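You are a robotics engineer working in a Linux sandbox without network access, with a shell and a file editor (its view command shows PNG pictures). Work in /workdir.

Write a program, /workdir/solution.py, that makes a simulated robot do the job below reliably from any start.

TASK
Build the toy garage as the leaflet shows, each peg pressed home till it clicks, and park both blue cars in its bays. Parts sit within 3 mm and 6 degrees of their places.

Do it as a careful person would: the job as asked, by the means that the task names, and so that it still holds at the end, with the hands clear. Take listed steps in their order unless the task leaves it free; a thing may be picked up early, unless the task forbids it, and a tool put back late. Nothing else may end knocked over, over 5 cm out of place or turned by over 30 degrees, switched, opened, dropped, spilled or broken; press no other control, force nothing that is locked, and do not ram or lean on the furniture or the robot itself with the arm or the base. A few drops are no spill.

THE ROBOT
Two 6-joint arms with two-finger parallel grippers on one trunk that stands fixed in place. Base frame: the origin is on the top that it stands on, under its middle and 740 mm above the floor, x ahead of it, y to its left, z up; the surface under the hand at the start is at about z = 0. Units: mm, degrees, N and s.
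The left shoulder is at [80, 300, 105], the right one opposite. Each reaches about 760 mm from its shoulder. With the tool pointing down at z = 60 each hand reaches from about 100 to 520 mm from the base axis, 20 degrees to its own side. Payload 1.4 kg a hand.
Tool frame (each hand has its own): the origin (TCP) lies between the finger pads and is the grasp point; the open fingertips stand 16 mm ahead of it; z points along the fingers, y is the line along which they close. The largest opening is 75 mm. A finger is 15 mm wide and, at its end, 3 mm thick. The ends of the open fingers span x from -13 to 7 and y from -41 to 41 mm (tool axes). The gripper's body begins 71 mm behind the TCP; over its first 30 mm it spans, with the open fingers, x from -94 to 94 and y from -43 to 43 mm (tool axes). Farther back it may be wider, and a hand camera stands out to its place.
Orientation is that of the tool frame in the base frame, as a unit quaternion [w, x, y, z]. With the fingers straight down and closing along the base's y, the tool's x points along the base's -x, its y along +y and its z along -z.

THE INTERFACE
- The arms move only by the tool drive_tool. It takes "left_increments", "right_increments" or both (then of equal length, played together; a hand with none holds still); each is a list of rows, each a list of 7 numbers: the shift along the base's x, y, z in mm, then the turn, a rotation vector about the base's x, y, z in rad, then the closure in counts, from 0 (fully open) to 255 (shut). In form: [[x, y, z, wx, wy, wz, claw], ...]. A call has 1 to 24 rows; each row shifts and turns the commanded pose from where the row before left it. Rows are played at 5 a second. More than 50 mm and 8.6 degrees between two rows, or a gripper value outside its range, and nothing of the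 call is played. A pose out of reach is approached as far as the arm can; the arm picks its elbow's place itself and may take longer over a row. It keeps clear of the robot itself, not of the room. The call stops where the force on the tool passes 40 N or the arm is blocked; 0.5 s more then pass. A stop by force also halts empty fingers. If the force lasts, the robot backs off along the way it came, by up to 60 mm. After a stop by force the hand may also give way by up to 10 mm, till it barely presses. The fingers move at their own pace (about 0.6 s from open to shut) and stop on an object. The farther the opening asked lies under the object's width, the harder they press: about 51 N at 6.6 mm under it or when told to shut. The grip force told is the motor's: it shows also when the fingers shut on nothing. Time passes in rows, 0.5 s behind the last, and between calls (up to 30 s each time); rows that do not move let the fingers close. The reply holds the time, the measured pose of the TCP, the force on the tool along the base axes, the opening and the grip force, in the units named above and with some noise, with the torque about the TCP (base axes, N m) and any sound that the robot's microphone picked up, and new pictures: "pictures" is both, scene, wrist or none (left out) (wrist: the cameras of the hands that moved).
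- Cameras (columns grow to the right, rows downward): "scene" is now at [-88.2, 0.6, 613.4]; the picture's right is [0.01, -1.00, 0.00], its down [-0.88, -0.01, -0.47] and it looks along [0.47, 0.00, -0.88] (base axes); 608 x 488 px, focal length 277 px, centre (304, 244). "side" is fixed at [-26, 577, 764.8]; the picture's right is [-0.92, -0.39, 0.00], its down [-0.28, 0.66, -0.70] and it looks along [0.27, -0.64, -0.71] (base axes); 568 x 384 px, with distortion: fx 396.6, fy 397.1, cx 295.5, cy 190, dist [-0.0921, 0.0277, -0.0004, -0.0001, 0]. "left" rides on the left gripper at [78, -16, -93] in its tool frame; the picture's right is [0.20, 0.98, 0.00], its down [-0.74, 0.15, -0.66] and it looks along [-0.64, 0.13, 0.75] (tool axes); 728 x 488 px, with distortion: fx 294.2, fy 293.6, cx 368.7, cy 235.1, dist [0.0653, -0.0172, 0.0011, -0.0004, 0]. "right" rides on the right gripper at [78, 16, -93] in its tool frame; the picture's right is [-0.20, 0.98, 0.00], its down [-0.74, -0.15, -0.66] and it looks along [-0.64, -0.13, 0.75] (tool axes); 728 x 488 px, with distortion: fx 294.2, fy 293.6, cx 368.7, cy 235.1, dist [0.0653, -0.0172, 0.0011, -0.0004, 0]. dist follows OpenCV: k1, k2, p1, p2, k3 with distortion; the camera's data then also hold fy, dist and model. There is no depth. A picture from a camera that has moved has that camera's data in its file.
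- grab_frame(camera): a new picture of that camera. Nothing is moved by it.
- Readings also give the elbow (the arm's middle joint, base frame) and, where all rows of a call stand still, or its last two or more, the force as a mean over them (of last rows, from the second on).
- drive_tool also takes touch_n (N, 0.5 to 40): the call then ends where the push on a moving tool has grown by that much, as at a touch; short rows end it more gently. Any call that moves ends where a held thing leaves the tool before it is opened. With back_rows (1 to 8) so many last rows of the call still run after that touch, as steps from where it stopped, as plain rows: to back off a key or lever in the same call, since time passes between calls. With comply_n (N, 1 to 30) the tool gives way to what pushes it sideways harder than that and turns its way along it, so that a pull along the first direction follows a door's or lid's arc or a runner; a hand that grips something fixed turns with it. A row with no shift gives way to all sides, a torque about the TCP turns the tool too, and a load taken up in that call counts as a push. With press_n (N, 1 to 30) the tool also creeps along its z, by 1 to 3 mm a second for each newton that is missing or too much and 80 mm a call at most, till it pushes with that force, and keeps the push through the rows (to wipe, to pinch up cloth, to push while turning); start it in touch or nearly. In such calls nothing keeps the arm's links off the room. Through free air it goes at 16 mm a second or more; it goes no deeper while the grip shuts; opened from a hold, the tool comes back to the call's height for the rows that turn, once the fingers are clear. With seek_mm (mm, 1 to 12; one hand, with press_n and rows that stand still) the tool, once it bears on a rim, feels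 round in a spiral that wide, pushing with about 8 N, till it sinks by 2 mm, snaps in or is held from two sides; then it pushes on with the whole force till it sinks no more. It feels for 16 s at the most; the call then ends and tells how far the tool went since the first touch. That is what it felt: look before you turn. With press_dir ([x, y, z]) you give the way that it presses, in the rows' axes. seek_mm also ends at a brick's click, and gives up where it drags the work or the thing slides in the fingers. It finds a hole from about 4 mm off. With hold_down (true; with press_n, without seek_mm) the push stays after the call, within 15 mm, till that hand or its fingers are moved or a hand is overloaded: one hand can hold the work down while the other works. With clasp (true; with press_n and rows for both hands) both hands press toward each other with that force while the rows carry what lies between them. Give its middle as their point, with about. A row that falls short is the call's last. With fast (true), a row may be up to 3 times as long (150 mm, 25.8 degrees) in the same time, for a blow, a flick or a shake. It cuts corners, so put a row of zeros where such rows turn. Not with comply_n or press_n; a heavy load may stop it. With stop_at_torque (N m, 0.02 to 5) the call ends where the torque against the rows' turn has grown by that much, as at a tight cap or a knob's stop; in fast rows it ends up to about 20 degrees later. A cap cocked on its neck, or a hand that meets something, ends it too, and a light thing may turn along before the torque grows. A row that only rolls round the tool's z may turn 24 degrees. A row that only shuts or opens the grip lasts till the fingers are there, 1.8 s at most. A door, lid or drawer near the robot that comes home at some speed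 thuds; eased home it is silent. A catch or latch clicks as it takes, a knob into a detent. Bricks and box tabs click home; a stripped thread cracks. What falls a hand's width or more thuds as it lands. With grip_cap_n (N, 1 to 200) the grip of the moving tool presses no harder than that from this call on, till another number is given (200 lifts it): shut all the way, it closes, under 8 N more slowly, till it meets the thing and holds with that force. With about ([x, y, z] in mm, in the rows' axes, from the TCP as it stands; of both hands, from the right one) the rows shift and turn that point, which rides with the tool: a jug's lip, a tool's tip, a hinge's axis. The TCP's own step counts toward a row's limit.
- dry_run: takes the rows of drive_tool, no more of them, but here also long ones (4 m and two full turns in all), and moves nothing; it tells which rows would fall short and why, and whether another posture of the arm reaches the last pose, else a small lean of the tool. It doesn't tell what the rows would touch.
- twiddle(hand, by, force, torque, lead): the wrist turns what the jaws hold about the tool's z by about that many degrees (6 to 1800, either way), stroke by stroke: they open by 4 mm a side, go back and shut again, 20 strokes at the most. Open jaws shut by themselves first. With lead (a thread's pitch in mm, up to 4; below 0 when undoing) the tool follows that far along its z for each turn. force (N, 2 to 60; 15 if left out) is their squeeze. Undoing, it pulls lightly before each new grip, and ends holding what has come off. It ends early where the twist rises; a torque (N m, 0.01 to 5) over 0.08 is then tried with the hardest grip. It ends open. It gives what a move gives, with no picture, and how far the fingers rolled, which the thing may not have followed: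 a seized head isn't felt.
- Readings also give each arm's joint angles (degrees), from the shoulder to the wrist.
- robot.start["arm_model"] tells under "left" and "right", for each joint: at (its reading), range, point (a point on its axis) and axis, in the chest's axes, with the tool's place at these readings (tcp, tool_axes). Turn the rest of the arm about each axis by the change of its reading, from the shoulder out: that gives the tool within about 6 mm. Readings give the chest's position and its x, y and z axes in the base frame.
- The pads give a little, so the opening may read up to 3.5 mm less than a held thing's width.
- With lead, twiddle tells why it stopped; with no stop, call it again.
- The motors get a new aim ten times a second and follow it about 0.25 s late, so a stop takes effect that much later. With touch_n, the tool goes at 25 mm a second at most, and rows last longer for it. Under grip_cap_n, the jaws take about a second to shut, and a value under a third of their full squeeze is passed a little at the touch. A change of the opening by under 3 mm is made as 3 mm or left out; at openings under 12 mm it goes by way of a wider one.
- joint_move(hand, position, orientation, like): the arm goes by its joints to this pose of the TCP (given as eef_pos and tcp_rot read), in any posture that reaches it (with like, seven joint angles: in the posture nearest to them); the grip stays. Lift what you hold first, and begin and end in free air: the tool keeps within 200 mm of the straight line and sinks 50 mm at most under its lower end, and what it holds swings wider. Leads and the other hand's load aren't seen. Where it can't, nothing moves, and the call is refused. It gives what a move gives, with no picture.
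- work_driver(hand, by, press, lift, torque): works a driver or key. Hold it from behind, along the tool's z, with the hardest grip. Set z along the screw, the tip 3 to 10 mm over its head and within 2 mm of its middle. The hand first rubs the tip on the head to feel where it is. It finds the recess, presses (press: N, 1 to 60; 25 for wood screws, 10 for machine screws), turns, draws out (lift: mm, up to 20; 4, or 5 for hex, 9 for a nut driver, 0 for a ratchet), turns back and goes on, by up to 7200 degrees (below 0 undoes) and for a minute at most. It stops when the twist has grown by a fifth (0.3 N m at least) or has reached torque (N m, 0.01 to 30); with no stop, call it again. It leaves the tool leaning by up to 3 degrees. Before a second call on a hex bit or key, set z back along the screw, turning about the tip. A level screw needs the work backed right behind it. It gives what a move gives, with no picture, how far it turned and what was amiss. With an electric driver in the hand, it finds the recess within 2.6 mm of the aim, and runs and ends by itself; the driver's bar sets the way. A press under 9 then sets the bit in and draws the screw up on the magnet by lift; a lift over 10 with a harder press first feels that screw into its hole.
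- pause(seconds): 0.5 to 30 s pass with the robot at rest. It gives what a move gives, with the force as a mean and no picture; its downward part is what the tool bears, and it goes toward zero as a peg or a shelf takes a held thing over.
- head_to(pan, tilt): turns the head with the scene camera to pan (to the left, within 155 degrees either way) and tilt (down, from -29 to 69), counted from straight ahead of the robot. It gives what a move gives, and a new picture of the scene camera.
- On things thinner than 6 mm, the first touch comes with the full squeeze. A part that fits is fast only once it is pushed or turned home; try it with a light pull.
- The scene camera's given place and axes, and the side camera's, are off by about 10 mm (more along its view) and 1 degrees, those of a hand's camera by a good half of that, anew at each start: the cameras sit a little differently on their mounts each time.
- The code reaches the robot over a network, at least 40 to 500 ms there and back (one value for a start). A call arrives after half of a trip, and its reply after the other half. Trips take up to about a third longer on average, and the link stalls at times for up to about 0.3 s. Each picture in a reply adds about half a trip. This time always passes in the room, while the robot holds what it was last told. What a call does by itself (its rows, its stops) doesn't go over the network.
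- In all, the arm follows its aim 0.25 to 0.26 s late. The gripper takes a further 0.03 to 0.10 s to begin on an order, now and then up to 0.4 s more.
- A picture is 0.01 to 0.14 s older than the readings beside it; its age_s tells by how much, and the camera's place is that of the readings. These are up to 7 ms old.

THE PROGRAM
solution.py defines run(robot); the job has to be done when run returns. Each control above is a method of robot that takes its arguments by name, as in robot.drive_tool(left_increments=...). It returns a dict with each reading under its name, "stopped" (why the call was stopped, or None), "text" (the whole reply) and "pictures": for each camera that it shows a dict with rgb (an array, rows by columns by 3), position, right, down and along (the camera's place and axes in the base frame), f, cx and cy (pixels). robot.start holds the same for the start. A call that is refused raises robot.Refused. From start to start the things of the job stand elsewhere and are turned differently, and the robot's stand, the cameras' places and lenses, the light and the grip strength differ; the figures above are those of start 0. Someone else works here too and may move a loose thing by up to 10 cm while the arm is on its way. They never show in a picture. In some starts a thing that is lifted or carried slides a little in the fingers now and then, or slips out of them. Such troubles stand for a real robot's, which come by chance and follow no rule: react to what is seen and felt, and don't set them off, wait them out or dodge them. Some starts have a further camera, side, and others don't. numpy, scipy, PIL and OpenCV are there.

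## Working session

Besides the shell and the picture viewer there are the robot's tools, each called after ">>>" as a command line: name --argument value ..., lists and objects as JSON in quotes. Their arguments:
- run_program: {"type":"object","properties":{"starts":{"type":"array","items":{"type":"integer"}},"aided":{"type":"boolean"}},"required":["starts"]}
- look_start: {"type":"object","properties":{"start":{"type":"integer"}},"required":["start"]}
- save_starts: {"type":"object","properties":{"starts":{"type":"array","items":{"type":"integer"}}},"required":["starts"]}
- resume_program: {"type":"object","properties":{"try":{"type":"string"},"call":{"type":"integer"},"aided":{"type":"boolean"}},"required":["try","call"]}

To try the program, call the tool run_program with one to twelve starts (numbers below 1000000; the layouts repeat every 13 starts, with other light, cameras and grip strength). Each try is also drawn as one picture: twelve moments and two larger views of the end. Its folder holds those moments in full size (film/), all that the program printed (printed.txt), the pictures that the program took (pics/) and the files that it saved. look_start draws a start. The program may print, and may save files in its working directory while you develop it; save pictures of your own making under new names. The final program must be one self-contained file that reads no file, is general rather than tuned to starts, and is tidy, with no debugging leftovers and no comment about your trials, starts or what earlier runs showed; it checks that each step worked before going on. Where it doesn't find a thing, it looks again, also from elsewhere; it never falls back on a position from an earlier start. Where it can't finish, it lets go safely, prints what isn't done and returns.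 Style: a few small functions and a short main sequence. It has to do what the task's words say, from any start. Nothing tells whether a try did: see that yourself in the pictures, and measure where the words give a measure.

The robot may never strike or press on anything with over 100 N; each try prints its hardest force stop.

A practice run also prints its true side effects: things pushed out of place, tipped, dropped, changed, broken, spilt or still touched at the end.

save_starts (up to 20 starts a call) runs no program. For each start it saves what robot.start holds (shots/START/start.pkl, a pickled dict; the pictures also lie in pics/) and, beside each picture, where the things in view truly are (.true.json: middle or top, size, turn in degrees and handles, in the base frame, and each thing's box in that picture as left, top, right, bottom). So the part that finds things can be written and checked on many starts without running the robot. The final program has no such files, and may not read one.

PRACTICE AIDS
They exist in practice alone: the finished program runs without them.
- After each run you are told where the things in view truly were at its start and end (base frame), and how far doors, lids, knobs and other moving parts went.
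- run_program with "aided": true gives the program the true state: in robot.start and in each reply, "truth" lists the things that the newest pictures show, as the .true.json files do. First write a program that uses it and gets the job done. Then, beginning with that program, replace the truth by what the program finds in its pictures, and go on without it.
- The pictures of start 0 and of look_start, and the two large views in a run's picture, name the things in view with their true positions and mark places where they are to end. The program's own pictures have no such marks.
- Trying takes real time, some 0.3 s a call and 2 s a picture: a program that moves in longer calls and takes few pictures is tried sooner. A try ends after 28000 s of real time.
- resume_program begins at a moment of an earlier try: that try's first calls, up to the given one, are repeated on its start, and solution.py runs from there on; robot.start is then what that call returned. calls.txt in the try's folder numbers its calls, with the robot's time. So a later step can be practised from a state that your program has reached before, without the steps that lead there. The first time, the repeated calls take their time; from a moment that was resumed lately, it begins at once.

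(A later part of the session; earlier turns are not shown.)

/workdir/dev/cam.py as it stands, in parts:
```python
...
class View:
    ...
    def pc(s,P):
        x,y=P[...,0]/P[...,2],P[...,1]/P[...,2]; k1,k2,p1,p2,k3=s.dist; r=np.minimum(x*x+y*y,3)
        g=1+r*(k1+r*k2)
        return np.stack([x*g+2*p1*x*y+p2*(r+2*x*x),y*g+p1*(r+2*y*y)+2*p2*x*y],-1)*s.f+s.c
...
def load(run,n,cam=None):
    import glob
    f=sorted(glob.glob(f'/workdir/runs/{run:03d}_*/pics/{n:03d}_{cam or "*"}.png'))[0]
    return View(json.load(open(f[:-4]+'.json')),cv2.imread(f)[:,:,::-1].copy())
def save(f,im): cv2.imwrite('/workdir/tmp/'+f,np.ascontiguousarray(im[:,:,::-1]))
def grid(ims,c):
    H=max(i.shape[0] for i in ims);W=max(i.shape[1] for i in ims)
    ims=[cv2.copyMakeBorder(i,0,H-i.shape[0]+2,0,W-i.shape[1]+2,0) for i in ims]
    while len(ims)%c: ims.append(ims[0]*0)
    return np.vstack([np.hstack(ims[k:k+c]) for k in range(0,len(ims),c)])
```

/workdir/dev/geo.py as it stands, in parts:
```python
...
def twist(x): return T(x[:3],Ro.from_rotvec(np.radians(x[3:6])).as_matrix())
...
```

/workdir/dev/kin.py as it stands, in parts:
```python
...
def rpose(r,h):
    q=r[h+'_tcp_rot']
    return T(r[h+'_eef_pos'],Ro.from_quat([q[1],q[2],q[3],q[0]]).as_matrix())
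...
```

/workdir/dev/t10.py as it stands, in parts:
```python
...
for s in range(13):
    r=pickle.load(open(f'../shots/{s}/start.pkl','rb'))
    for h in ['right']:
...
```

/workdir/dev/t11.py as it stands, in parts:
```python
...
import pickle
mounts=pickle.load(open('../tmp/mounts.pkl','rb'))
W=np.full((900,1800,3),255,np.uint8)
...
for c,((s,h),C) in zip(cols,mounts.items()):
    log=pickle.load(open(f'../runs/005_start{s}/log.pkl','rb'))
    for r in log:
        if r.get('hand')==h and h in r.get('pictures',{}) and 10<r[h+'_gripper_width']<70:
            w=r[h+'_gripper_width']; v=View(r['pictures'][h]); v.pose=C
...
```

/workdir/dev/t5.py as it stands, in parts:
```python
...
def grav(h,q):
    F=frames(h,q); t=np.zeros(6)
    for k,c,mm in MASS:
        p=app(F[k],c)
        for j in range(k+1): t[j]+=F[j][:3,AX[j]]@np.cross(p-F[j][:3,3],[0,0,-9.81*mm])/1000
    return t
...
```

View /workdir/tmp/m.png

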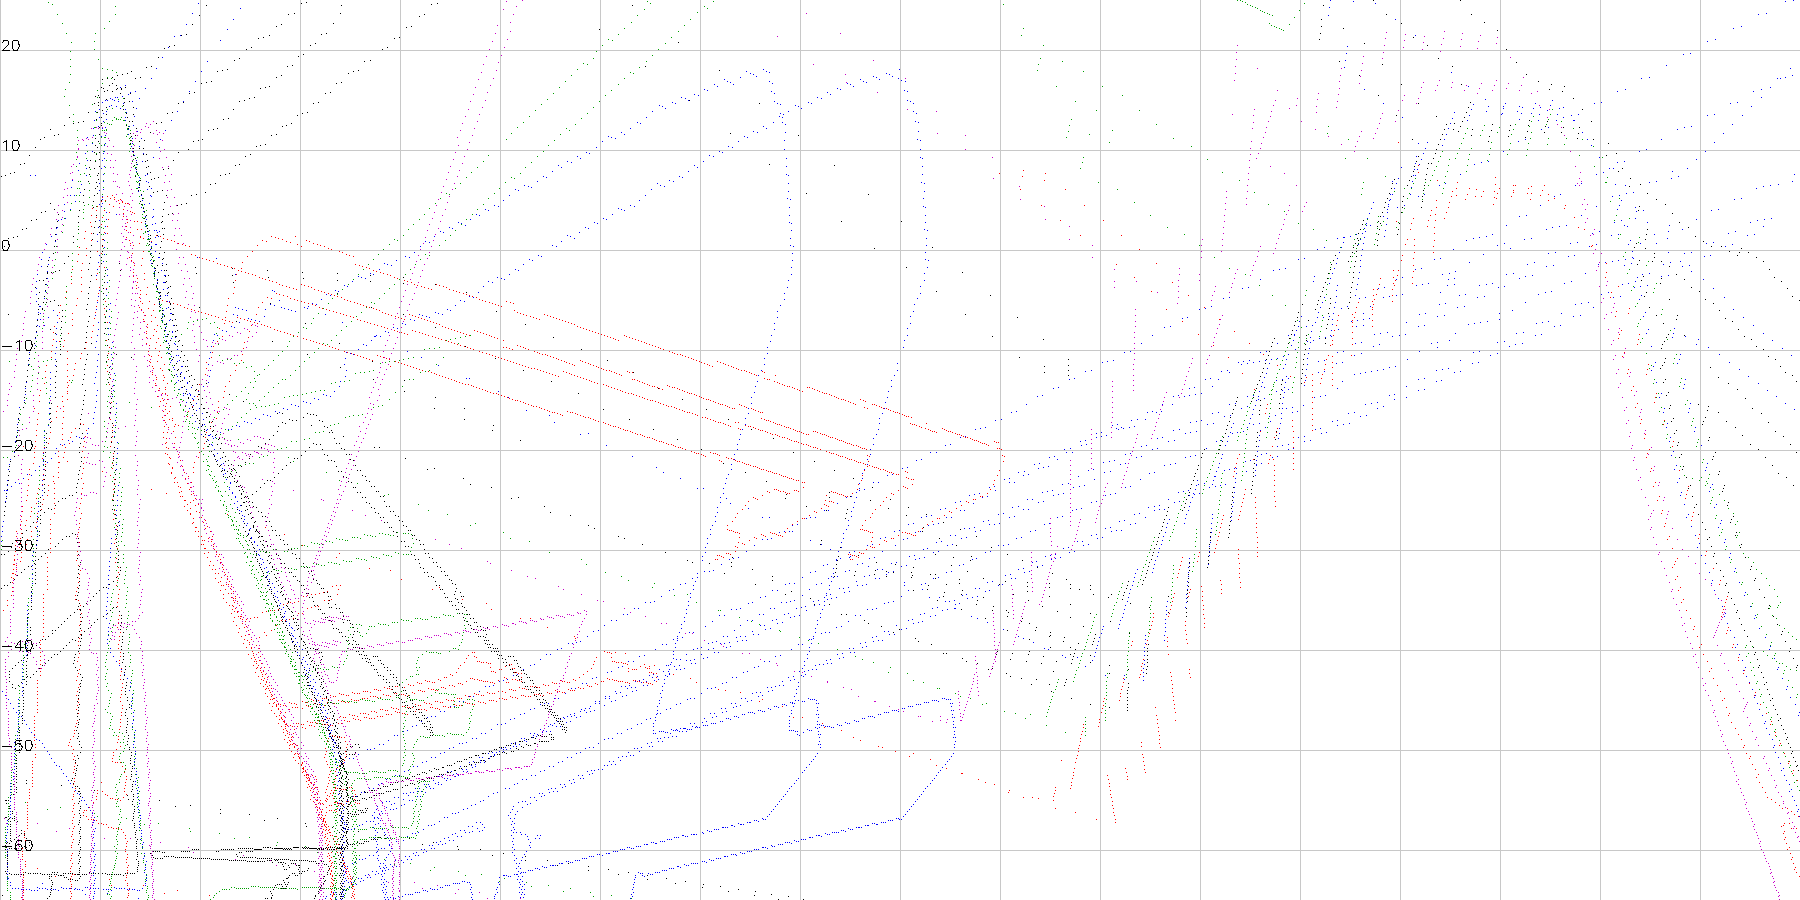

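```bash
cd /workdir/dev && cat > t12.py <<'E'
from geo import *
import pickle
NOM={}
for h in SIDE:
    Cs=[]
    for s in range(13):
        r=pickle.load(open(f'../shots/{s}/start.pkl','rb')); Cs.append(inv(rpose(r,h))@View(r['pictures'][h]).pose)
    NOM[h]=T([78,-16*SIDE[h],-93],Ro.from_matrix([c[:3,:3] for c in Cs]).mean().as_matrix()); print(h,np.degrees(rv(NOM[h])))
views=[]
for s in range(13):
    r=pickle.load(open(f'../shots/{s}/start.pkl','rb'))
    for h in SIDE: views.append(((s,h),r[h+'_gripper_width'],View(r['pictures'][h])))
for s in (0,2,6,11):
    log=pickle.load(open(f'../runs/005_start{s}/log.pkl','rb'))
    for h in SIDE:
        L=[r for r in log if r.get('hand')==h and h in r.get('pictures',{})]
        for r in L[:16:5]+[r for r in L if r[h+'_gripper_width']<70]: views.append(((s,h),r[h+'_gripper_width'],View(r['pictures'][h])))
keys=sorted({v[0] for v in views})
# polyline: outer front edge up to the tip, then down the inner back edge
V=np.array([(7,23.3,-50),(7,17,-36),(7,10,-19),(7,8,-14),(7,6.5,-8),(7,5,0),(6,3.5,10),(4,2.3,15.5),(2,0,15.5),(-5,0,12),(-14,0,2),(-20,0,-8),(-33,0,-26),(-45,0,-42)],float)
SEG=np.concatenate([i+(np.arange(n)+.5)/n for i,n in enumerate([8,8,3,3,4,5,3,3,2,4,4,6,5])])
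def pts(V,w,sg,t=SEG):
    P=np.stack([np.interp(t,np.arange(len(V)),V[:,k]) for k in range(3)],1); P[:,1]=sg*(P[:,1]+w/2); return P
def model(v,C,V,w):
    out=[]
    for sg in (-1,1):
        P=pts(V,w,sg); uv=v.pc(app(inv(C),P)); t=v.pc(app(inv(C),pts(V,w,sg,SEG+.01)))-uv; t/=np.linalg.norm(t,axis=1)[:,None]
        n=t@[[0,1],[-1,0]]*sg
        use=(SEG<7)|((SEG<8)&(w>10))|((w/2-sg*C[1,3]>5)&(w>30))
        out.append((uv,n,use&(uv[:,0]>10)&(uv[:,0]<717)))
    return [np.concatenate(x) for x in zip(*out)]
def prof(v,uv,n,s):
    if not hasattr(v,'g'): v.g=v.rgb.astype(np.float32).mean(2)
    X=(uv[:,None]+n[:,None]*s[None,:,None]).astype(np.float32); return cv2.remap(v.g,X[...,0],X[...,1],cv2.INTER_CUBIC)
C={}
for k in keys:
    vs=[x for x in views if x[0]==k and x[1]>70]; best=(-1e9,)
    for d in np.mgrid[-12:13:2,-12:13:2,-12:13:2].reshape(3,-1).T:
        c=T(d)@NOM[k[1]]; uv,n,u=model(vs[0][2],c,V,75); p=np.clip(prof(vs[0][2],uv[u],n[u],np.array([-4,4.])),70,130)
        sc=(p[:,1]-p[:,0]).mean()
        if sc>best[0]: best=(sc,c)
    C[k]=best[1]
V0=V.copy()
for R,fr in ((8,0),(6,0),(5,1),(4,1),(3,1),(2,1),(2,1),(2,1)):
    obs=[]
    for k,w,v in views:
        uv,n,u=model(v,C[k],V,w); s=np.arange(-R-1,R+1.01,.5); p=prof(v,uv,n,s); g=p[:,2:]-p[:,:-2]; s=s[1:-1]
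        j=g[:,1:-1].argmax(1)+1; r=np.arange(len(uv)); a,b,c=g[r,j-1],g[r,j],g[r,j+1]
        d=s[j]+np.clip(.25*(a-c)/(a-2*b+c-1e-9),-.5,.5); u&=b>15; obs.append((uv+n*d[:,None],n,u))
    def res(x):
        Vn=V+x[:V.size].reshape(-1,3)*fr; Cn={k:C[k]@twist(x[V.size+6*i:][:6]) for i,k in enumerate(keys)}
        r=[((v.pc(app(inv(Cn[k]),np.r_[pts(Vn,w,-1),pts(Vn,w,1)]))-o[0])*o[1]).sum(1)[o[2]] for (k,w,v),o in zip(views,obs)]
        pr=[((Vn-V0)/[4,3,1]).ravel(),[(Vn[7,2]-15.5)/.05]]+[np.r_[(Cn[k][:3,3]-NOM[k[1]][:3,3])/5,np.degrees(rv(inv(NOM[k[1]])@Cn[k]))/.6] for k in keys]
        return np.concatenate(r),np.concatenate(pr),Vn,Cn
    x=np.zeros(V.size+6*len(keys)); r0,p0=res(x)[:2]; J=[];Jp=[]
    for i in range(len(x)):
        e=x.copy(); e[i]=1e-3; r,p=res(e)[:2]; J.append((r-r0)/1e-3); Jp.append((p-p0)/1e-3)
    J=np.array(J).T; Jp=np.array(Jp).T
    for it in range(10):
        r=r0+J@x; w=1/(1+(r/max(.4,R/2*.7**it))**2)**1.5*2
        x=-np.linalg.solve(J.T@(J*w[:,None])+Jp.T@Jp,J.T@(w*r0)+Jp.T@p0)
    _,_,V,C=res(x); print(R,len(r),np.median(abs(r)))
print(repr(V.round(2)))
mounts=pickle.load(open('../tmp/mounts.pkl','rb'))
for k in keys: print(k,C[k][:3,3],np.degrees(rv(C[k]@inv(NOM[k[1]]))),*([mounts[k][:3,3],np.degrees(rv(mounts[k]@inv(NOM[k[1]])))] if k in mounts else []))
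pickle.dump((V,C,NOM),open('../tmp/fing.pkl','wb'))
ims=[]
for k,w,v in [x for x in views if x[0]==(11,'right')][-4:]:
    im=cv2.resize(v.rgb,None,fx=2,fy=2); uv,n,u=model(v,C[k],V,w)
    for p in uv[u]: cv2.circle(im,tuple(np.round(p*2+.5).astype(int)),1,(255,0,0),-1)
    ims.append(im[320:860,330:1290])
save('m.png',grid(ims,2))
E
time python t12.py
```

```text
left [-34.34 -27.99  74.71]
right [-29.5  -36.21  96.8 ]Traceback (most recent call last):
  File "/workdir/dev/t12.py", line 61, in <module>
    x=-np.linalg.solve(J.T@(J*w[:,None])+Jp.T@Jp,J.T@(w*r0)+Jp.T@p0)
       ~~~~~~~~~~~~~~~^^^^^^^^^^^^^^^^^^^^^^^^^^^^^^^^^^^^^^^^^^^^^^
    r = gufunc(a, b, signature=signature)
    raise LinAlgError("Singular matrix")
numpy.linalg.LinAlgError: Singular matrix

real	0m13.474s
user	0m13.434s
sys	0m0.272s
```

View /workdir/tmp/m.png

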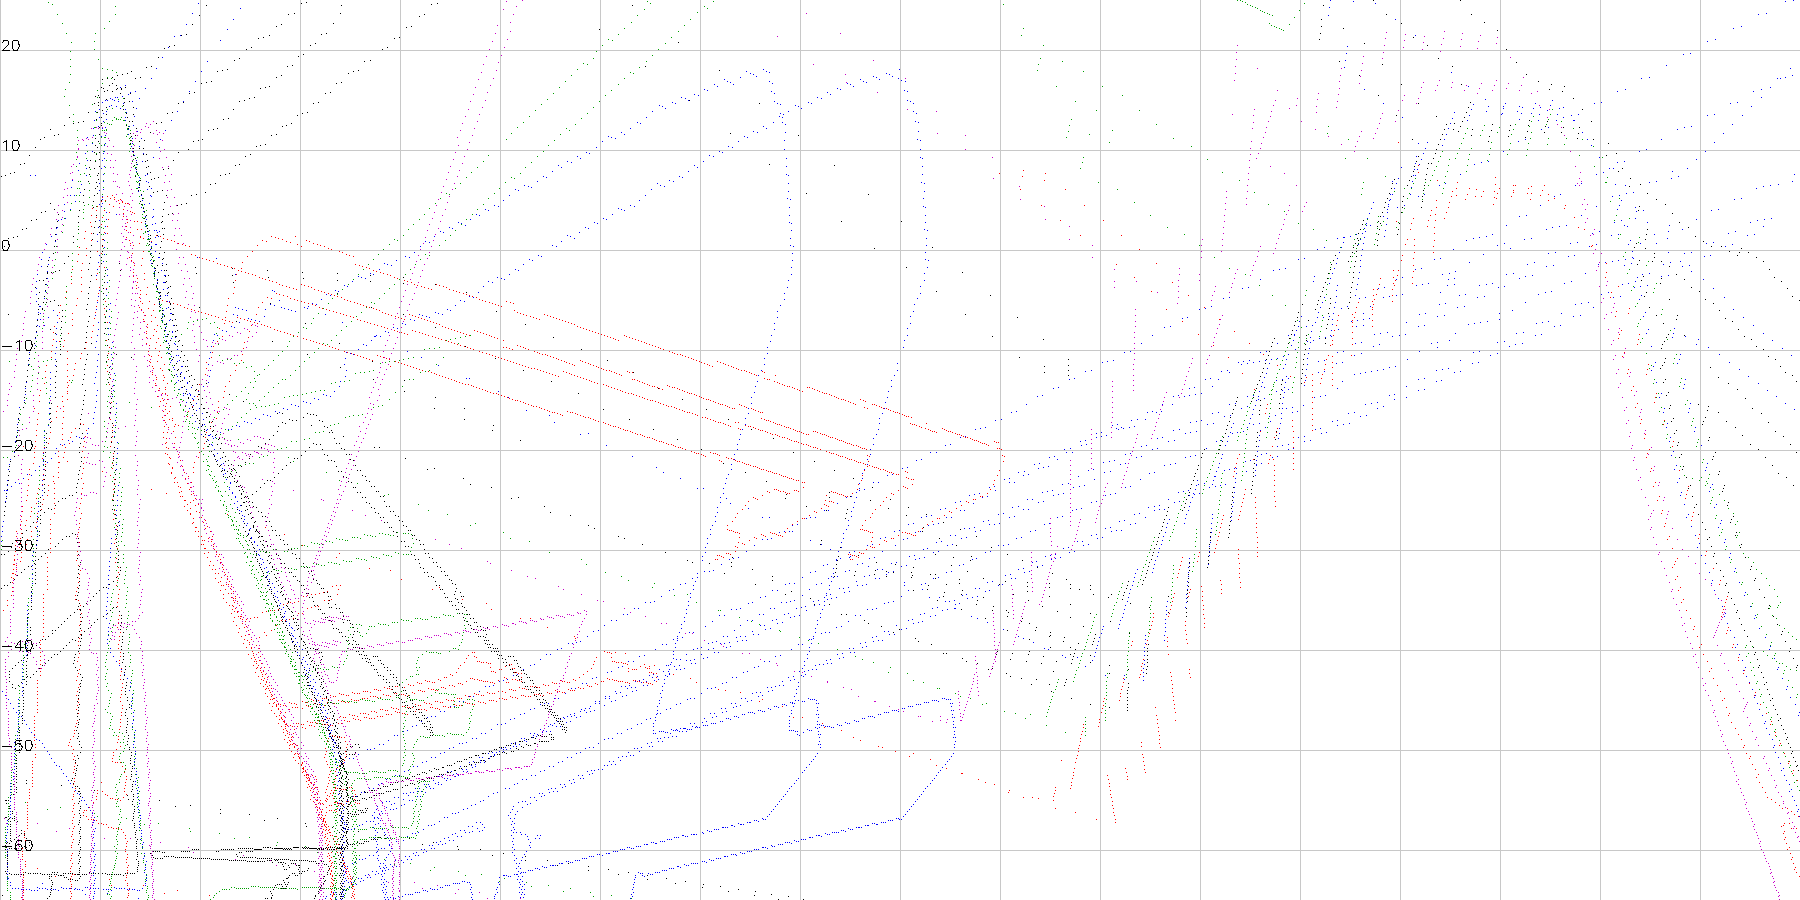

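```bash
cd /workdir/dev && sed -i 's/+Jp.T@Jp,J.T@(w\*r0)/+Jp.T@Jp+1e-6*np.eye(len(x)),J.T@(w*r0)/' t12.py && time python t12.py
```

```text
left [-34.34 -27.99  74.71]
right [-29.5  -36.21  96.8 ]
8 8431 0.3512097569583128
6 8416 0.35993630244851205
5 8395 0.1014924087937179
4 8358 0.08910658370908897
3 8341 0.08703008055987246
2 8252 0.08571609189923501
2 8240 0.08222975273322762
2 8243 0.08259347785266255
array([[  6.55,  23.28, -50.  ],
       [  6.69,  17.33, -36.05],
       [  6.68,  10.19, -18.98],
       [  6.69,   7.6 , -12.78],
       [  6.48,   6.87,  -8.39],
       [  6.51,   5.38,   0.02],
       [  6.75,   2.76,  13.8 ],
       [  6.25,   2.07,  15.49],
       [  5.84,  -0.04,  14.75],
       [ -4.37,  -0.04,  14.68],
       [-16.68,   0.01,   1.3 ],
       [-24.86,   0.56,  -7.71],
       [-41.02,   1.66, -25.53],
       [-55.49,   2.64, -41.38]])
(0, 'left') [ 78.74 -11.75 -90.  ] [ 0.52  0.   -0.15] [ 78.47 -12.54 -98.82] [ 0.62 -0.26 -0.58]
(0, 'right') [ 83.67  17.04 -92.02] [0.32 0.05 0.14] [ 84.26  17.13 -93.18] [ 0.35 -0.21  0.06]
(1, 'left') [ 73.68 -18.03 -87.42] [-0.58  0.42  0.42]
(1, 'right') [  90.77   20.75 -100.64] [ 0.12 -0.06 -0.44]
(2, 'left') [ 81.88 -17.68 -99.68] [ 0.29 -0.34  0.06] [ 82.52 -17.9  -99.64] [ 0.26 -0.57 -0.1 ]
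(2, 'right') [  80.54   15.52 -101.47] [-0.28  0.09 -0.09]
(3, 'left') [ 83.5  -18.38 -98.95] [-0.26  0.12 -0.42]
(3, 'right') [ 80.92  16.02 -94.21] [-0.3   0.1   0.38]
(4, 'left') [ 76.43 -19.82 -91.49] [-0.47  0.25  0.48]
(4, 'right') [  83.04   21.23 -101.45] [ 0.03 -0.04  0.46]
(5, 'left') [ 76.01 -20.36 -95.32] [ 0.62 -0.   -0.62]
(5, 'right') [ 76.92  15.69 -92.01] [ 0.18 -0.15 -0.17]
(6, 'left') [ 79.76 -15.65 -90.97] [-0.34 -0.41  0.18] [ 79.89 -15.47 -88.99] [-0.29 -0.48 -0.05]
(6, 'right') [  88.09   20.88 -101.25] [ 0.09 -0.43 -0.08]
(7, 'left') [ 80.31 -14.3  -93.24] [-0.73  0.56 -0.48]
(7, 'right') [  84.79   28.19 -101.41] [-0.2   0.01 -0.42]
(8, 'left') [ 73.06 -12.28 -91.7 ] [-0.38  0.25  0.17]
(8, 'right') [ 81.44  18.14 -94.57] [ 0.05  0.16 -0.19]
(9, 'left') [ 78.69 -14.88 -83.53] [ 0.37  0.29 -0.1 ]
(9, 'right') [  82.74   23.07 -104.8 ] [ 0.1  -0.27 -0.56]
(10, 'left') [  84.05  -22.77 -105.53] [-0.48  0.11  0.07]
(10, 'right') [ 70.69  18.4  -89.34] [-0.07 -0.59  0.08]
(11, 'left') [ 77.52 -15.59 -89.11] [ 0.35 -0.05 -0.4 ]
(11, 'right') [ 65.53  11.06 -85.81] [-0.25 -0.22  0.5 ] [ 67.95  14.08 -91.94] [-0.09 -0.42  0.29]
(12, 'left') [ 78.18 -17.12 -96.8 ] [-0.22 -0.07 -0.11]
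(12, 'right') [ 69.85  17.02 -84.21] [-0.44 -0.54  0.32]
real	0m21.924s
user	0m23.299s
sys	0m0.260s
```

View /workdir/tmp/m.png

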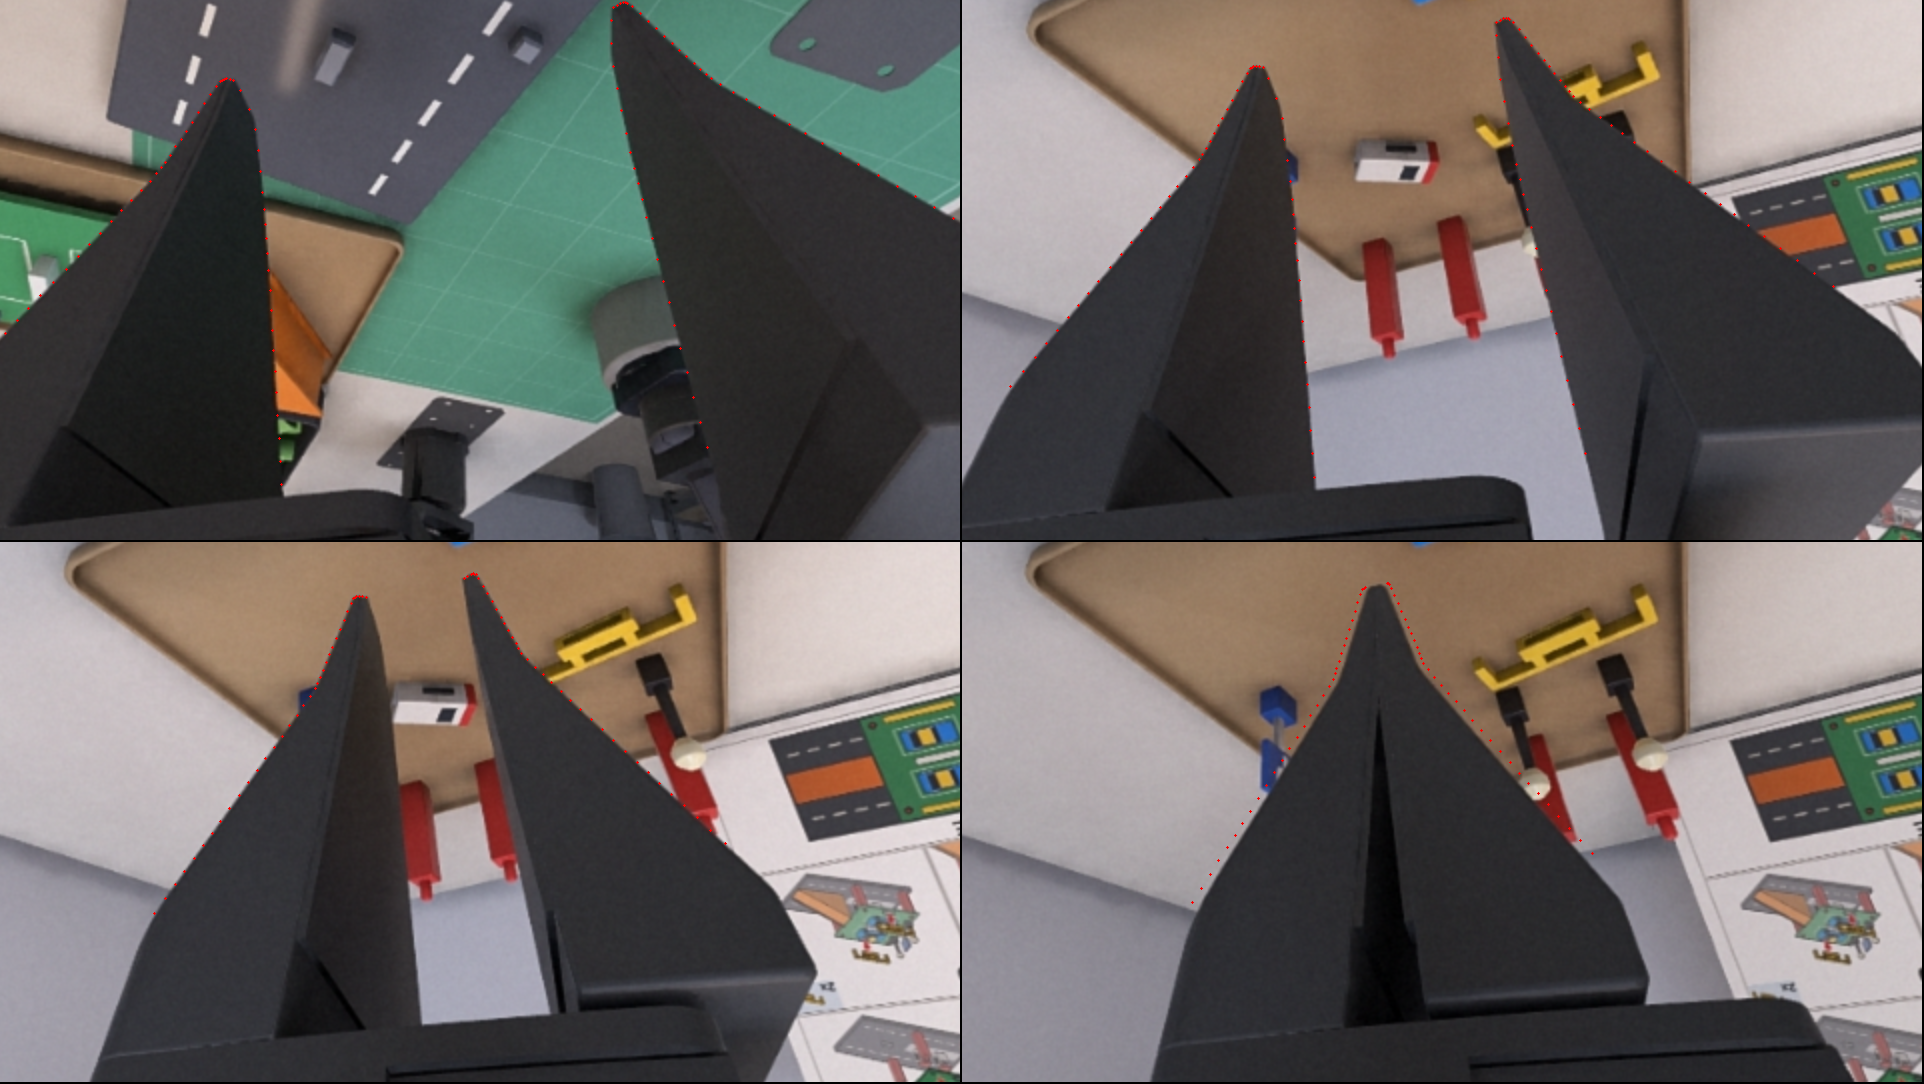

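```bash
cd /workdir/dev
cat > t13.py <<'E'
from geo import *
import pickle, t5
V,CF,NOM=pickle.load(open('../tmp/fing.pkl','rb'))
def fk2(h,q,dl):
    F=T([60,300*SIDE[h],0])@twist(dl[:6])@rot('z',q[0])@T([20,0,105])@rot('y',q[1])@T([0,0,264+dl[6]])@rot('y',q[2]-90)@T([245+dl[7],0,60])@rot('y',q[3])@T([74+dl[8],0,0])@rot('z',q[4])@rot('x',q[5])@T([166.3,0,-44])@rot('y',90)
    return F
def fit(s,h,D,use):
    G=[t5.grav(h,d['q']) for d in D]
    sig=np.r_[[3]*6,[.5,.5,.5,.15,.15,.15],[.3,.3,.1,.05,.05,.3],[.5,.5,.1,.05,.05,.3],[.3,.3,.3,1,1,1],[3,3,3,.5,.5,.01],[3,3,3,.1,.1,.1],[.5]*6,[.5]*6,[.5]*6]*np.repeat(use,6)+1e-9
    def err(x):
        x=x*sig;E=[]
        for d,g in zip(D,G):
            q=d['q']; dirn=np.clip((ik(h,d['cmd'])-q)/.3,-1,1)
            M=fk2(h,q+x[:6]+x[12:18]*dirn+x[24:30]*g+x[42:48]*np.tanh(g/.2)+x[48:54]*np.sin(np.radians(q))+x[54:60]*np.cos(np.radians(q)),x[30:39])@inv(fk(h,q))@d['tcp']@twist(x[6:12])@CF[s,h]; t=d['B']@twist(x[18:24])@inv(d['B'])@d['true']
            # error expressed at the looked-at point
            p=app(t,[0,0,200]); Dm=M@inv(t)
            E.append(np.r_[app(Dm,p)-p,np.degrees(rv(Dm))])
        return np.array(E)
    r=least_squares(lambda x:np.r_[(err(x)/[.5,.5,.5,.15,.15,.15]).ravel(),x],np.zeros(60),loss='soft_l1'); E=err(r.x); x=r.x*sig
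    print('  ',use,'rms',np.sqrt((E**2).mean(0)),'cost %.0f'%r.cost,*[f'\n        {n} {x[6*k:6*k+6]}' for k,n in enumerate('off mnt lash B flex base len glash sin cos'.split()) if use[k] and (k>3 or k==0)])
for s,L in t5.data.items():
    for h in SIDE:
        D=[d for d in L if d['h']==h]
        if len(D)<8: continue
        print(s,h,len(D))
        for u in ([1,1,1,1,0,0,0,0,0,0],[1,1,1,1,1,0,0,0,0,0],[1,1,1,1,0,1,0,0,0,0],[1,1,1,1,0,0,1,0,0,0],[1,1,1,1,0,0,0,0,1,1]): fit(s,h,D,u)
E
time python t13.py
```

```text
0 left 16
   [1, 1, 1, 1, 0, 0, 0, 0, 0, 0] rms [7.13 4.95 2.73 0.37 0.45 0.06] cost 205 
        off [-0.97 -0.28  0.97 -4.12 -0.36 -5.82]
   [1, 1, 1, 1, 1, 0, 0, 0, 0, 0] rms [7.31 4.69 2.56 0.34 0.44 0.07] cost 199 
        off [-1.15 -1.59 -0.33 -4.21 -0.29 -5.89] 
        flex [-0.    0.14  0.36  0.27  0.7   0.  ]
   [1, 1, 1, 1, 0, 1, 0, 0, 0, 0] rms [7.15 5.08 2.75 0.37 0.45 0.08] cost 166 
        off [ 0.29  0.24 -0.2  -3.31 -0.72 -6.06] 
        base [-12.58   4.19  -2.39   0.54  -1.     0.  ]
   [1, 1, 1, 1, 0, 0, 1, 0, 0, 0] rms [7.29 4.76 2.7  0.37 0.45 0.07] cost 203 
        off [-0.91 -0.27  1.22 -4.38 -0.39 -5.82] 
        len [2.75 0.56 0.25 0.   0.   0.  ]
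   [1, 1, 1, 1, 0, 0, 0, 0, 1, 1] rms [7.21 4.85 2.42 0.33 0.41 0.15] cost 198 
        off [-0.87 -0.99  2.04 -3.81 -0.36 -5.84] 
        sin [ 0.58  1.05 -0.54 -0.05 -0.18 -0.1 ] 
        cos [ 0.42 -0.18 -0.43 -0.06  0.01  0.08]
0 right 16
   [1, 1, 1, 1, 0, 0, 0, 0, 0, 0] rms [1.29 1.58 0.6  0.2  0.15 0.14] cost 67 
        off [-0.93  0.34  0.41  0.36  0.53 -0.68]
   [1, 1, 1, 1, 1, 0, 0, 0, 0, 0] rms [1.26 1.31 0.53 0.18 0.17 0.13] cost 64 
        off [-0.91 -0.29 -0.88  0.28  0.51 -0.44] 
        flex [0.   0.09 0.27 0.24 0.26 0.  ]
   [1, 1, 1, 1, 0, 1, 0, 0, 0, 0] rms [1.18 1.35 0.26 0.2  0.16 0.1 ] cost 46 
        off [ 0.03  0.31 -0.41  1.21  0.88 -0.27] 
        base [ 6.89 -4.18 -3.24 -0.73 -0.95 -0.  ]
   [1, 1, 1, 1, 0, 0, 1, 0, 0, 0] rms [1.2  1.32 0.51 0.19 0.16 0.12] cost 65 
        off [-1.    0.17  1.21 -0.28  0.61 -0.55] 
        len [3.02 0.32 0.12 0.   0.   0.  ]
   [1, 1, 1, 1, 0, 0, 0, 0, 1, 1] rms [1.23 1.33 0.54 0.17 0.15 0.13] cost 64 
        off [-0.91  0.23  0.64  0.4   0.62 -0.5 ] 
        sin [ 0.05  0.69 -0.25  0.   -0.09  0.02] 
        cos [-0.07 -0.   -0.55 -0.06 -0.09 -0.01]
2 left 16
   [1, 1, 1, 1, 0, 0, 0, 0, 0, 0] rms [1.38 7.25 0.47 0.18 0.17 0.1 ] cost 113 
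        off [ 0.36 -0.05  0.53  1.7   0.25 -0.5 ]
   [1, 1, 1, 1, 1, 0, 0, 0, 0, 0] rms [1.4  7.29 0.49 0.14 0.17 0.11] cost 107 
        off [ 0.23  0.75  0.74  1.58  0.44 -0.68] 
        flex [-0.   -0.1  -0.1   0.22 -0.59  0.  ]
   [1, 1, 1, 1, 0, 1, 0, 0, 0, 0] rms [1.27 7.24 0.34 0.11 0.17 0.09] cost 89 
        off [ 0.37  0.42  0.06  2.27  0.06 -0.61] 
        base [ 8.39 -0.59 -3.03  0.33 -0.72  0.  ]
   [1, 1, 1, 1, 0, 0, 1, 0, 0, 0] rms [1.36 7.26 0.43 0.18 0.16 0.1 ] cost 107 
        off [ 0.32 -0.41  0.71  1.88  0.34 -0.43] 
        len [4.9  2.62 4.73 0.   0.   0.  ]
   [1, 1, 1, 1, 0, 0, 0, 0, 1, 1] rms [1.38 7.31 0.56 0.12 0.15 0.1 ] cost 103 
        off [ 0.38  0.53 -0.24  1.74  0.4  -0.54] 
        sin [ 0.08 -0.19  0.05  0.27  0.57 -0.04] 
        cos [-0.06 -0.04 -0.87 -0.96 -0.01 -0.17]
11 right 16
   [1, 1, 1, 1, 0, 0, 0, 0, 0, 0] rms [ 1.98 12.73  0.58  0.09  0.24  0.16] cost 290 
        off [-0.56 -0.51  0.57 -0.27  1.43  3.63]
   [1, 1, 1, 1, 1, 0, 0, 0, 0, 0] rms [ 1.72 12.52  0.48  0.13  0.26  0.16] cost 274 
        off [-1.2  -1.82  0.47 -0.18  1.37  3.39] 
        flex [-0.    0.2   0.1   1.31  2.17  0.  ]
   [1, 1, 1, 1, 0, 1, 0, 0, 0, 0] rms [ 1.71 12.45  0.49  0.1   0.23  0.15] cost 270 
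        off [-0.32 -0.23 -2.47  2.23  1.57  3.77] 
        base [ -2.19  -7.16 -11.21  -0.27   0.12  -0.  ]
   [1, 1, 1, 1, 0, 0, 1, 0, 0, 0] rms [ 1.3  12.4   0.62  0.09  0.24  0.16] cost 279 
        off [-0.88  0.63 -0.25 -0.61  1.4   3.38] 
        len [17.2  -3.56 16.97  0.    0.    0.  ]
   [1, 1, 1, 1, 0, 0, 0, 0, 1, 1] rms [ 1.86 12.14  0.61  0.1   0.25  0.13] cost 280 
        off [-0.99 -0.5   0.3  -0.07  1.38  3.49] 
        sin [ 0.11  1.47 -0.21  0.04 -0.98 -0.05] 
        cos [ 0.09  0.08 -1.42 -0.2   0.01  0.15]
6 left 16
   [1, 1, 1, 1, 0, 0, 0, 0, 0, 0] rms [0.94 7.33 0.48 0.1  0.15 0.12] cost 120 
        off [ 0.09 -0.31  0.81  2.19  0.75  0.2 ]
   [1, 1, 1, 1, 1, 0, 0, 0, 0, 0] rms [0.68 7.18 0.38 0.08 0.2  0.11] cost 107 
        off [ 0.11  0.41 -0.54  2.03  0.81 -0.03] 
        flex [-0.   -0.08  0.19  0.71 -0.38 -0.  ]
   [1, 1, 1, 1, 0, 1, 0, 0, 0, 0] rms [0.7  7.26 0.37 0.08 0.15 0.12] cost 93 
        off [-0.04 -0.27 -1.06  4.24  0.85  0.28] 
        base [13.29 -1.17 -9.01 -0.13 -0.18 -0.  ]
   [1, 1, 1, 1, 0, 0, 1, 0, 0, 0] rms [0.76 7.21 0.37 0.1  0.15 0.12] cost 113 
        off [ 0.14 -0.59  3.04  0.27  0.77  0.23] 
        len [ 9.72  4.83 -0.49  0.    0.    0.  ]
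   [1, 1, 1, 1, 0, 0, 0, 0, 1, 1] rms [0.74 7.2  0.36 0.08 0.15 0.1 ] cost 105 
        off [ 0.35  0.47 -0.32  2.01  0.8   0.11] 
        sin [-0.47 -0.35 -0.14  0.06  0.3  -0.04] 
        cos [-0.3   0.01 -1.62 -0.02 -0.02 -0.16]
real	1m52.978s
user	2m29.775s
sys	0m0.067s
```

```bash
cd /workdir/dev && cat > t13.py <<'E'
import os; os.environ['OMP_NUM_THREADS']='1'; os.environ['OPENBLAS_NUM_THREADS']='1'
from geo import *
import pickle, t5
V,CF,NOM=pickle.load(open('../tmp/fing.pkl','rb'))
def fk2(h,q,b,dl):
    return T([60,300*SIDE[h],0])@twist(b)@rot('z',q[0])@T([20,0,105])@rot('y',q[1])@T([0,0,264+dl[0]])@rot('y',q[2]-90)@T([245+dl[1],0,60])@rot('y',q[3])@T([74+dl[2],0,0])@rot('z',q[4])@rot('x',q[5])@T([166.3,0,-44])@rot('y',90)
SIG=dict(off=[3]*6,mnt=[.3,.3,.3,.1,.1,.1],lash=[.3,.3,.1,.05,.05,.3],B=[.5,.5,.1,.05,.05,.3],flex=[0,.3,.3,1,1,1],bt=[15,15,15,0,0,0],br=[0,0,0,1,1,0],len=[5,5,5,0,0,0],glash=[0,.3,.3,.3,.3,.3],tcp=[10,10,10,0,0,0],tcpr=[0,0,0,1,1,1])
def lin(s,h,D):
    G=[t5.grav(h,d['q']) for d in D]; sig=np.concatenate(list(SIG.values())); N=list(SIG)
    def err(x):
        p=dict(zip(N,(x*sig).reshape(-1,6))); E=[]
        for d,g in zip(D,G):
            q=d['q']; dirn=np.clip((ik(h,d['cmd'])-q)/.3,-1,1)
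            M=fk2(h,q+p['off']+p['lash']*dirn+p['flex']*g+p['glash']*np.tanh(g/.2),p['bt']+p['br'],p['len'])@inv(fk(h,q))@d['tcp']@twist(p['mnt']+p['tcp']+p['tcpr'])@CF[s,h]; t=d['B']@twist(p['B'])@inv(d['B'])@d['true']
            a=app(t,[0,0,200]); Dm=M@inv(t); E.append(np.r_[app(Dm,a)-a,np.degrees(rv(Dm))])
        return np.array(E)
    S=np.array([.4,.4,.4,.1,.1,.1]); x=np.zeros(len(sig))
    def solve(J,r0,x0,use):
        m=np.repeat([n in use for n in N],6); r0=r0-J@x0; Jm=J[:,m]; y=np.zeros(m.sum())
        for it in range(30):
            e=(r0+Jm@y).reshape(-1,6); w=np.repeat(1/(1+((e**2).sum(1)/max(20,3000*.6**it))),6)
            y=-np.linalg.solve(Jm.T@(Jm*w[:,None])+np.eye(len(y)),Jm.T@(w*r0))
        x=np.zeros(len(m)); x[m]=y; e=(r0+Jm@y).reshape(-1,6); return x,e,w[::6]>.15
    for it in range(2):
        r0=(err(x)/S).ravel(); J=np.array([((err(x+1e-3*e)/S).ravel()-r0)/1e-3 for e in np.eye(len(x))]).T; x0=x
        x,e,inl=solve(J,r0,x0,['off','mnt','lash','B','bt','br'])
    for extra in ([],['bt'],['tcp'],['bt','br'],['bt','flex'],['bt','glash'],['bt','len'],['bt','tcp'],['bt','tcpr']):
        x,e,_=solve(J,r0,x0,['off','mnt','lash','B']+extra); p=dict(zip(N,(x*sig).reshape(-1,6)))
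        print('  %-16s'%','.join(extra),'chi %4.0f'%((e[inl]**2).sum()+x@x),'rms',np.sqrt((e[inl]**2).mean(0))*S,'off',p['off'],*[p[n][np.array(SIG[n])>0] for n in extra])
    print('   inl',inl.sum(),'lash',p['lash'])
for s,L in t5.data.items():
    for h in SIDE:
        D=[d for d in L if d['h']==h]
        if len(D)>8: print(s,h,len(D)); lin(s,h,D)
E
time python t13.py
```

```text
0 left 16
                   chi  837 rms [1.5  1.1  1.63 0.24 0.22 0.11] off [-1.84 -1.63  2.06 -3.67  0.32 -6.44]
  bt               chi  220 rms [0.57 0.42 0.87 0.12 0.17 0.08] off [ 1.03  0.61 -1.49 -2.38 -0.06 -5.22] [-20.91   0.86  -4.68]
  tcp              chi  532 rms [0.78 0.55 1.64 0.18 0.19 0.09] off [-1.61 -1.58  3.79 -5.5   0.09 -5.95] [-0.75 -0.51 -8.98]
  bt,br            chi  107 rms [0.27 0.34 0.32 0.15 0.14 0.05] off [ 0.45  0.49 -1.03 -2.8  -0.75 -5.97] [-14.34   5.03  -3.14] [ 0.6 -0.9]
  bt,flex          chi  214 rms [0.58 0.36 0.86 0.13 0.17 0.08] off [ 0.98  0.43 -2.67 -2.84 -0.03 -5.27] [-20.86   1.19  -2.9 ] [ 0.03  0.31  0.17 -0.23 -0.  ]
  bt,glash         chi  215 rms [0.57 0.39 0.86 0.13 0.17 0.08] off [ 1.    0.67 -1.24 -2.82 -0.05 -5.25] [-21.05   1.36  -3.33] [ 0.01 -0.01  0.17 -0.08 -0.  ]
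  bt,len           chi  214 rms [0.55 0.38 0.88 0.12 0.17 0.08] off [ 1.04  0.57 -0.83 -3.   -0.06 -5.22] [-21.04   1.07  -6.01] [ 0.13  1.07 -4.28]
  bt,tcp           chi  216 rms [0.61 0.41 0.83 0.12 0.19 0.08] off [ 1.03  0.53 -1.36 -2.42 -0.08 -5.21] [-20.43   0.63  -5.13] [-0.79 -0.37 -0.71]
  bt,tcpr          chi  219 rms [0.58 0.41 0.88 0.12 0.17 0.08] off [ 1.02  0.62 -1.49 -2.37 -0.04 -5.38] [-20.84   0.86  -4.65] [-0.   -0.14  0.16]
   inl 15 lash [-0.13 -0.05 -0.1  -0.07 -0.03 -0.11]
0 right 16
                   chi  203 rms [0.4  0.41 0.97 0.14 0.12 0.08] off [-0.5   0.59  0.06  0.59  0.06 -0.99]
  bt               chi  197 rms [0.35 0.44 0.93 0.14 0.12 0.08] off [-0.24  0.75  0.25  0.22  0.06 -0.98] [ 0.61 -2.14  1.63]
  tcp              chi  196 rms [0.46 0.37 0.94 0.14 0.12 0.08] off [-0.52  0.63 -0.06  0.68  0.06 -1.08] [0.36 0.65 0.39]
  bt,br            chi   65 rms [0.3  0.31 0.23 0.12 0.07 0.06] off [ 0.43  0.27 -0.64  1.39  0.88 -0.17] [ 8.86 -5.82 -3.7 ] [-0.81 -0.91]
  bt,flex          chi  179 rms [0.41 0.38 0.86 0.13 0.12 0.08] off [ 0.03 -0.35 -0.77 -0.26 -0.01 -0.71] [ 2.45 -1.57  3.42] [ 0.13  0.35  0.18  0.11 -0.  ]
  bt,glash         chi  197 rms [0.35 0.44 0.93 0.14 0.12 0.08] off [-0.22  0.75  0.1   0.48  0.05 -0.96] [ 0.68 -2.18  0.97] [ 0.01  0.   -0.13 -0.01 -0.  ]
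  bt,len           chi  192 rms [0.32 0.46 0.9  0.14 0.12 0.08] off [-0.24  0.64  0.57  0.02  0.06 -0.98] [ 0.42 -2.43  0.13] [-1.17  1.43 -3.87]
  bt,tcp           chi  184 rms [0.45 0.35 0.87 0.15 0.12 0.09] off [-0.3   0.93 -0.13  0.44  0.05 -1.08] [-0.11 -2.72  2.38] [0.36 0.66 1.78]
  bt,tcpr          chi  187 rms [0.38 0.43 0.91 0.14 0.12 0.08] off [-0.28  0.78  0.22  0.25  0.06 -0.33] [ 0.46 -2.02  1.62] [ 0.09 -0.19 -0.73]
   inl 15 lash [-0.2  -0.07 -0.01 -0.02 -0.05 -0.06]
2 left 16
                   chi  359 rms [0.45 0.65 1.08 0.21 0.19 0.11] off [ 0.38  0.49 -0.04  1.65  0.38 -0.37]
  bt               chi  166 rms [0.43 0.23 0.48 0.17 0.18 0.11] off [ 0.64 -0.09 -0.65  2.96  0.36 -0.12] [ 6.73 -3.64 -5.5 ]
  tcp              chi  351 rms [0.48 0.45 1.17 0.21 0.2  0.11] off [ 0.4   0.56 -0.58  2.12  0.36 -0.34] [0.11 0.42 2.32]
  bt,br            chi  106 rms [0.31 0.22 0.36 0.1  0.17 0.09] off [ 0.26  0.52 -0.08  2.39  0.05 -0.63] [ 8.76 -0.02 -3.48] [ 0.29 -0.82]
  bt,flex          chi  145 rms [0.39 0.19 0.51 0.14 0.16 0.12] off [ 0.36  0.65 -0.81  2.95  0.47 -0.4 ] [ 5.6  -2.1  -5.76] [-0.09 -0.04  0.07 -0.33 -0.  ]
  bt,glash         chi  166 rms [0.43 0.23 0.48 0.17 0.18 0.11] off [ 0.64 -0.1  -0.59  2.82  0.36 -0.13] [ 6.76 -3.62 -5.3 ] [-0.   -0.01  0.11  0.01 -0.  ]
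  bt,len           chi  143 rms [0.28 0.16 0.43 0.16 0.17 0.11] off [ 0.65 -0.41 -0.11  2.75  0.38 -0.11] [ 5.44 -3.37 -4.64] [3.81 2.34 3.07]
  bt,tcp           chi  144 rms [0.34 0.19 0.41 0.16 0.17 0.11] off [ 0.64 -0.25 -0.41  2.9   0.39 -0.13] [ 8.03 -4.19 -7.92] [ 0.18 -0.12 -3.33]
  bt,tcpr          chi  160 rms [0.42 0.24 0.48 0.16 0.18 0.11] off [ 0.6  -0.08 -0.61  2.92  0.36  0.03] [ 6.79 -3.42 -5.3 ] [-0.06 -0.24 -0.2 ]
   inl 15 lash [-0.14 -0.06  0.   -0.04 -0.02 -0.08]
11 right 16
                   chi  159 rms [0.54 0.34 0.5  0.09 0.2  0.16] off [-1.05 -0.68  0.68 -0.28  1.46  3.33]
  bt               chi  132 rms [0.25 0.29 0.48 0.1  0.19 0.16] off [-0.73 -0.31 -1.92  1.92  1.44  3.41] [ -0.97  -2.34 -10.11]
  tcp              chi  149 rms [0.46 0.33 0.49 0.11 0.19 0.16] off [-1.06 -0.87  1.75 -1.16  1.45  3.37] [ 0.12  0.2  -4.22]
  bt,br            chi  123 rms [0.26 0.28 0.36 0.1  0.2  0.15] off [-0.66 -0.6  -1.77  1.7   1.66  3.49] [-1.14 -4.15 -8.92] [-0.44  0.2 ]
  bt,flex          chi  124 rms [0.24 0.29 0.41 0.11 0.19 0.16] off [-0.67 -0.54 -2.02  1.79  1.39  3.48] [-0.02 -2.   -9.12] [ 0.01  0.09  0.18  1.07 -0.  ]
  bt,glash         chi  121 rms [0.21 0.26 0.41 0.1  0.19 0.15] off [-0.63 -0.51 -1.21  1.41  1.36  3.53] [ 0.06 -2.13 -7.65] [-0.01 -0.01  0.24  0.28 -0.  ]
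  bt,len           chi  129 rms [0.25 0.23 0.46 0.11 0.19 0.16] off [-0.72 -0.55 -0.71  0.95  1.43  3.43] [-1.53 -2.72 -8.49] [3.71 2.03 0.41]
  bt,tcp           chi 8124 rms [6.92 7.58 1.2  0.15 0.22 0.16] off [-0.7  -0.93 -0.09  0.83  1.32  3.4 ] [ -0.09 -12.89  -6.86] [10.92  6.44 -3.24]
  bt,tcpr          chi  120 rms [0.23 0.28 0.46 0.11 0.18 0.16] off [-0.6  -0.34 -1.7   1.71  1.49  3.53] [-0.64 -2.96 -9.33] [ 0.25 -0.26  0.01]
   inl 12 lash [-0.14  0.03 -0.01 -0.05 -0.09 -0.09]
6 left 16
                   chi  624 rms [0.85 1.42 1.57 0.12 0.18 0.12] off [ 0.27  1.52 -0.82  1.87  0.75  0.3 ]
  bt               chi  122 rms [0.51 0.42 0.39 0.07 0.15 0.11] off [ 0.14 -0.53 -1.32  4.54  0.75  0.47] [ 13.2   -1.45 -10.2 ]
  tcp              chi  554 rms [0.96 0.74 1.81 0.1  0.19 0.11] off [ 0.32  1.96 -3.78  4.4   0.7   0.37] [ 0.85  0.46 11.76]
  bt,br            chi  118 rms [0.51 0.42 0.36 0.06 0.14 0.12] off [ 0.05 -0.2  -1.33  4.59  0.83  0.38] [ 13.95  -1.69 -10.51] [-0.17 -0.33]
  bt,flex          chi  115 rms [0.5  0.43 0.37 0.07 0.15 0.11] off [-0.11 -0.16 -1.    3.98  0.78  0.23] [12.32 -0.4  -7.96] [-0.05  0.01  0.24 -0.24 -0.  ]
  bt,glash         chi  114 rms [0.43 0.43 0.37 0.06 0.16 0.11] off [ 0.03 -0.58 -0.34  3.52  0.77  0.36] [12.98 -0.97 -6.09] [-0.01 -0.    0.26  0.01 -0.  ]
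  bt,len           chi  110 rms [0.41 0.43 0.36 0.07 0.15 0.11] off [ 0.12 -0.78  1.02  2.46  0.76  0.46] [12.35 -1.26 -7.4 ] [ 4.96  1.99 -2.07]
  bt,tcp           chi  119 rms [0.5  0.43 0.38 0.07 0.15 0.11] off [ 0.12 -0.67 -0.76  4.13  0.76  0.45] [ 13.72  -1.43 -10.34] [ 0.04 -0.09 -2.15]
  bt,tcpr          chi  122 rms [0.51 0.42 0.39 0.07 0.15 0.11] off [ 0.13 -0.52 -1.31  4.54  0.74  0.46] [ 13.21  -1.4  -10.17] [-0.02 -0.05 -0.  ]
   inl 15 lash [-0.18  0.02  0.05 -0.02 -0.04 -0.21]
real	0m3.648s
user	0m3.554s
sys	0m0.037s
```

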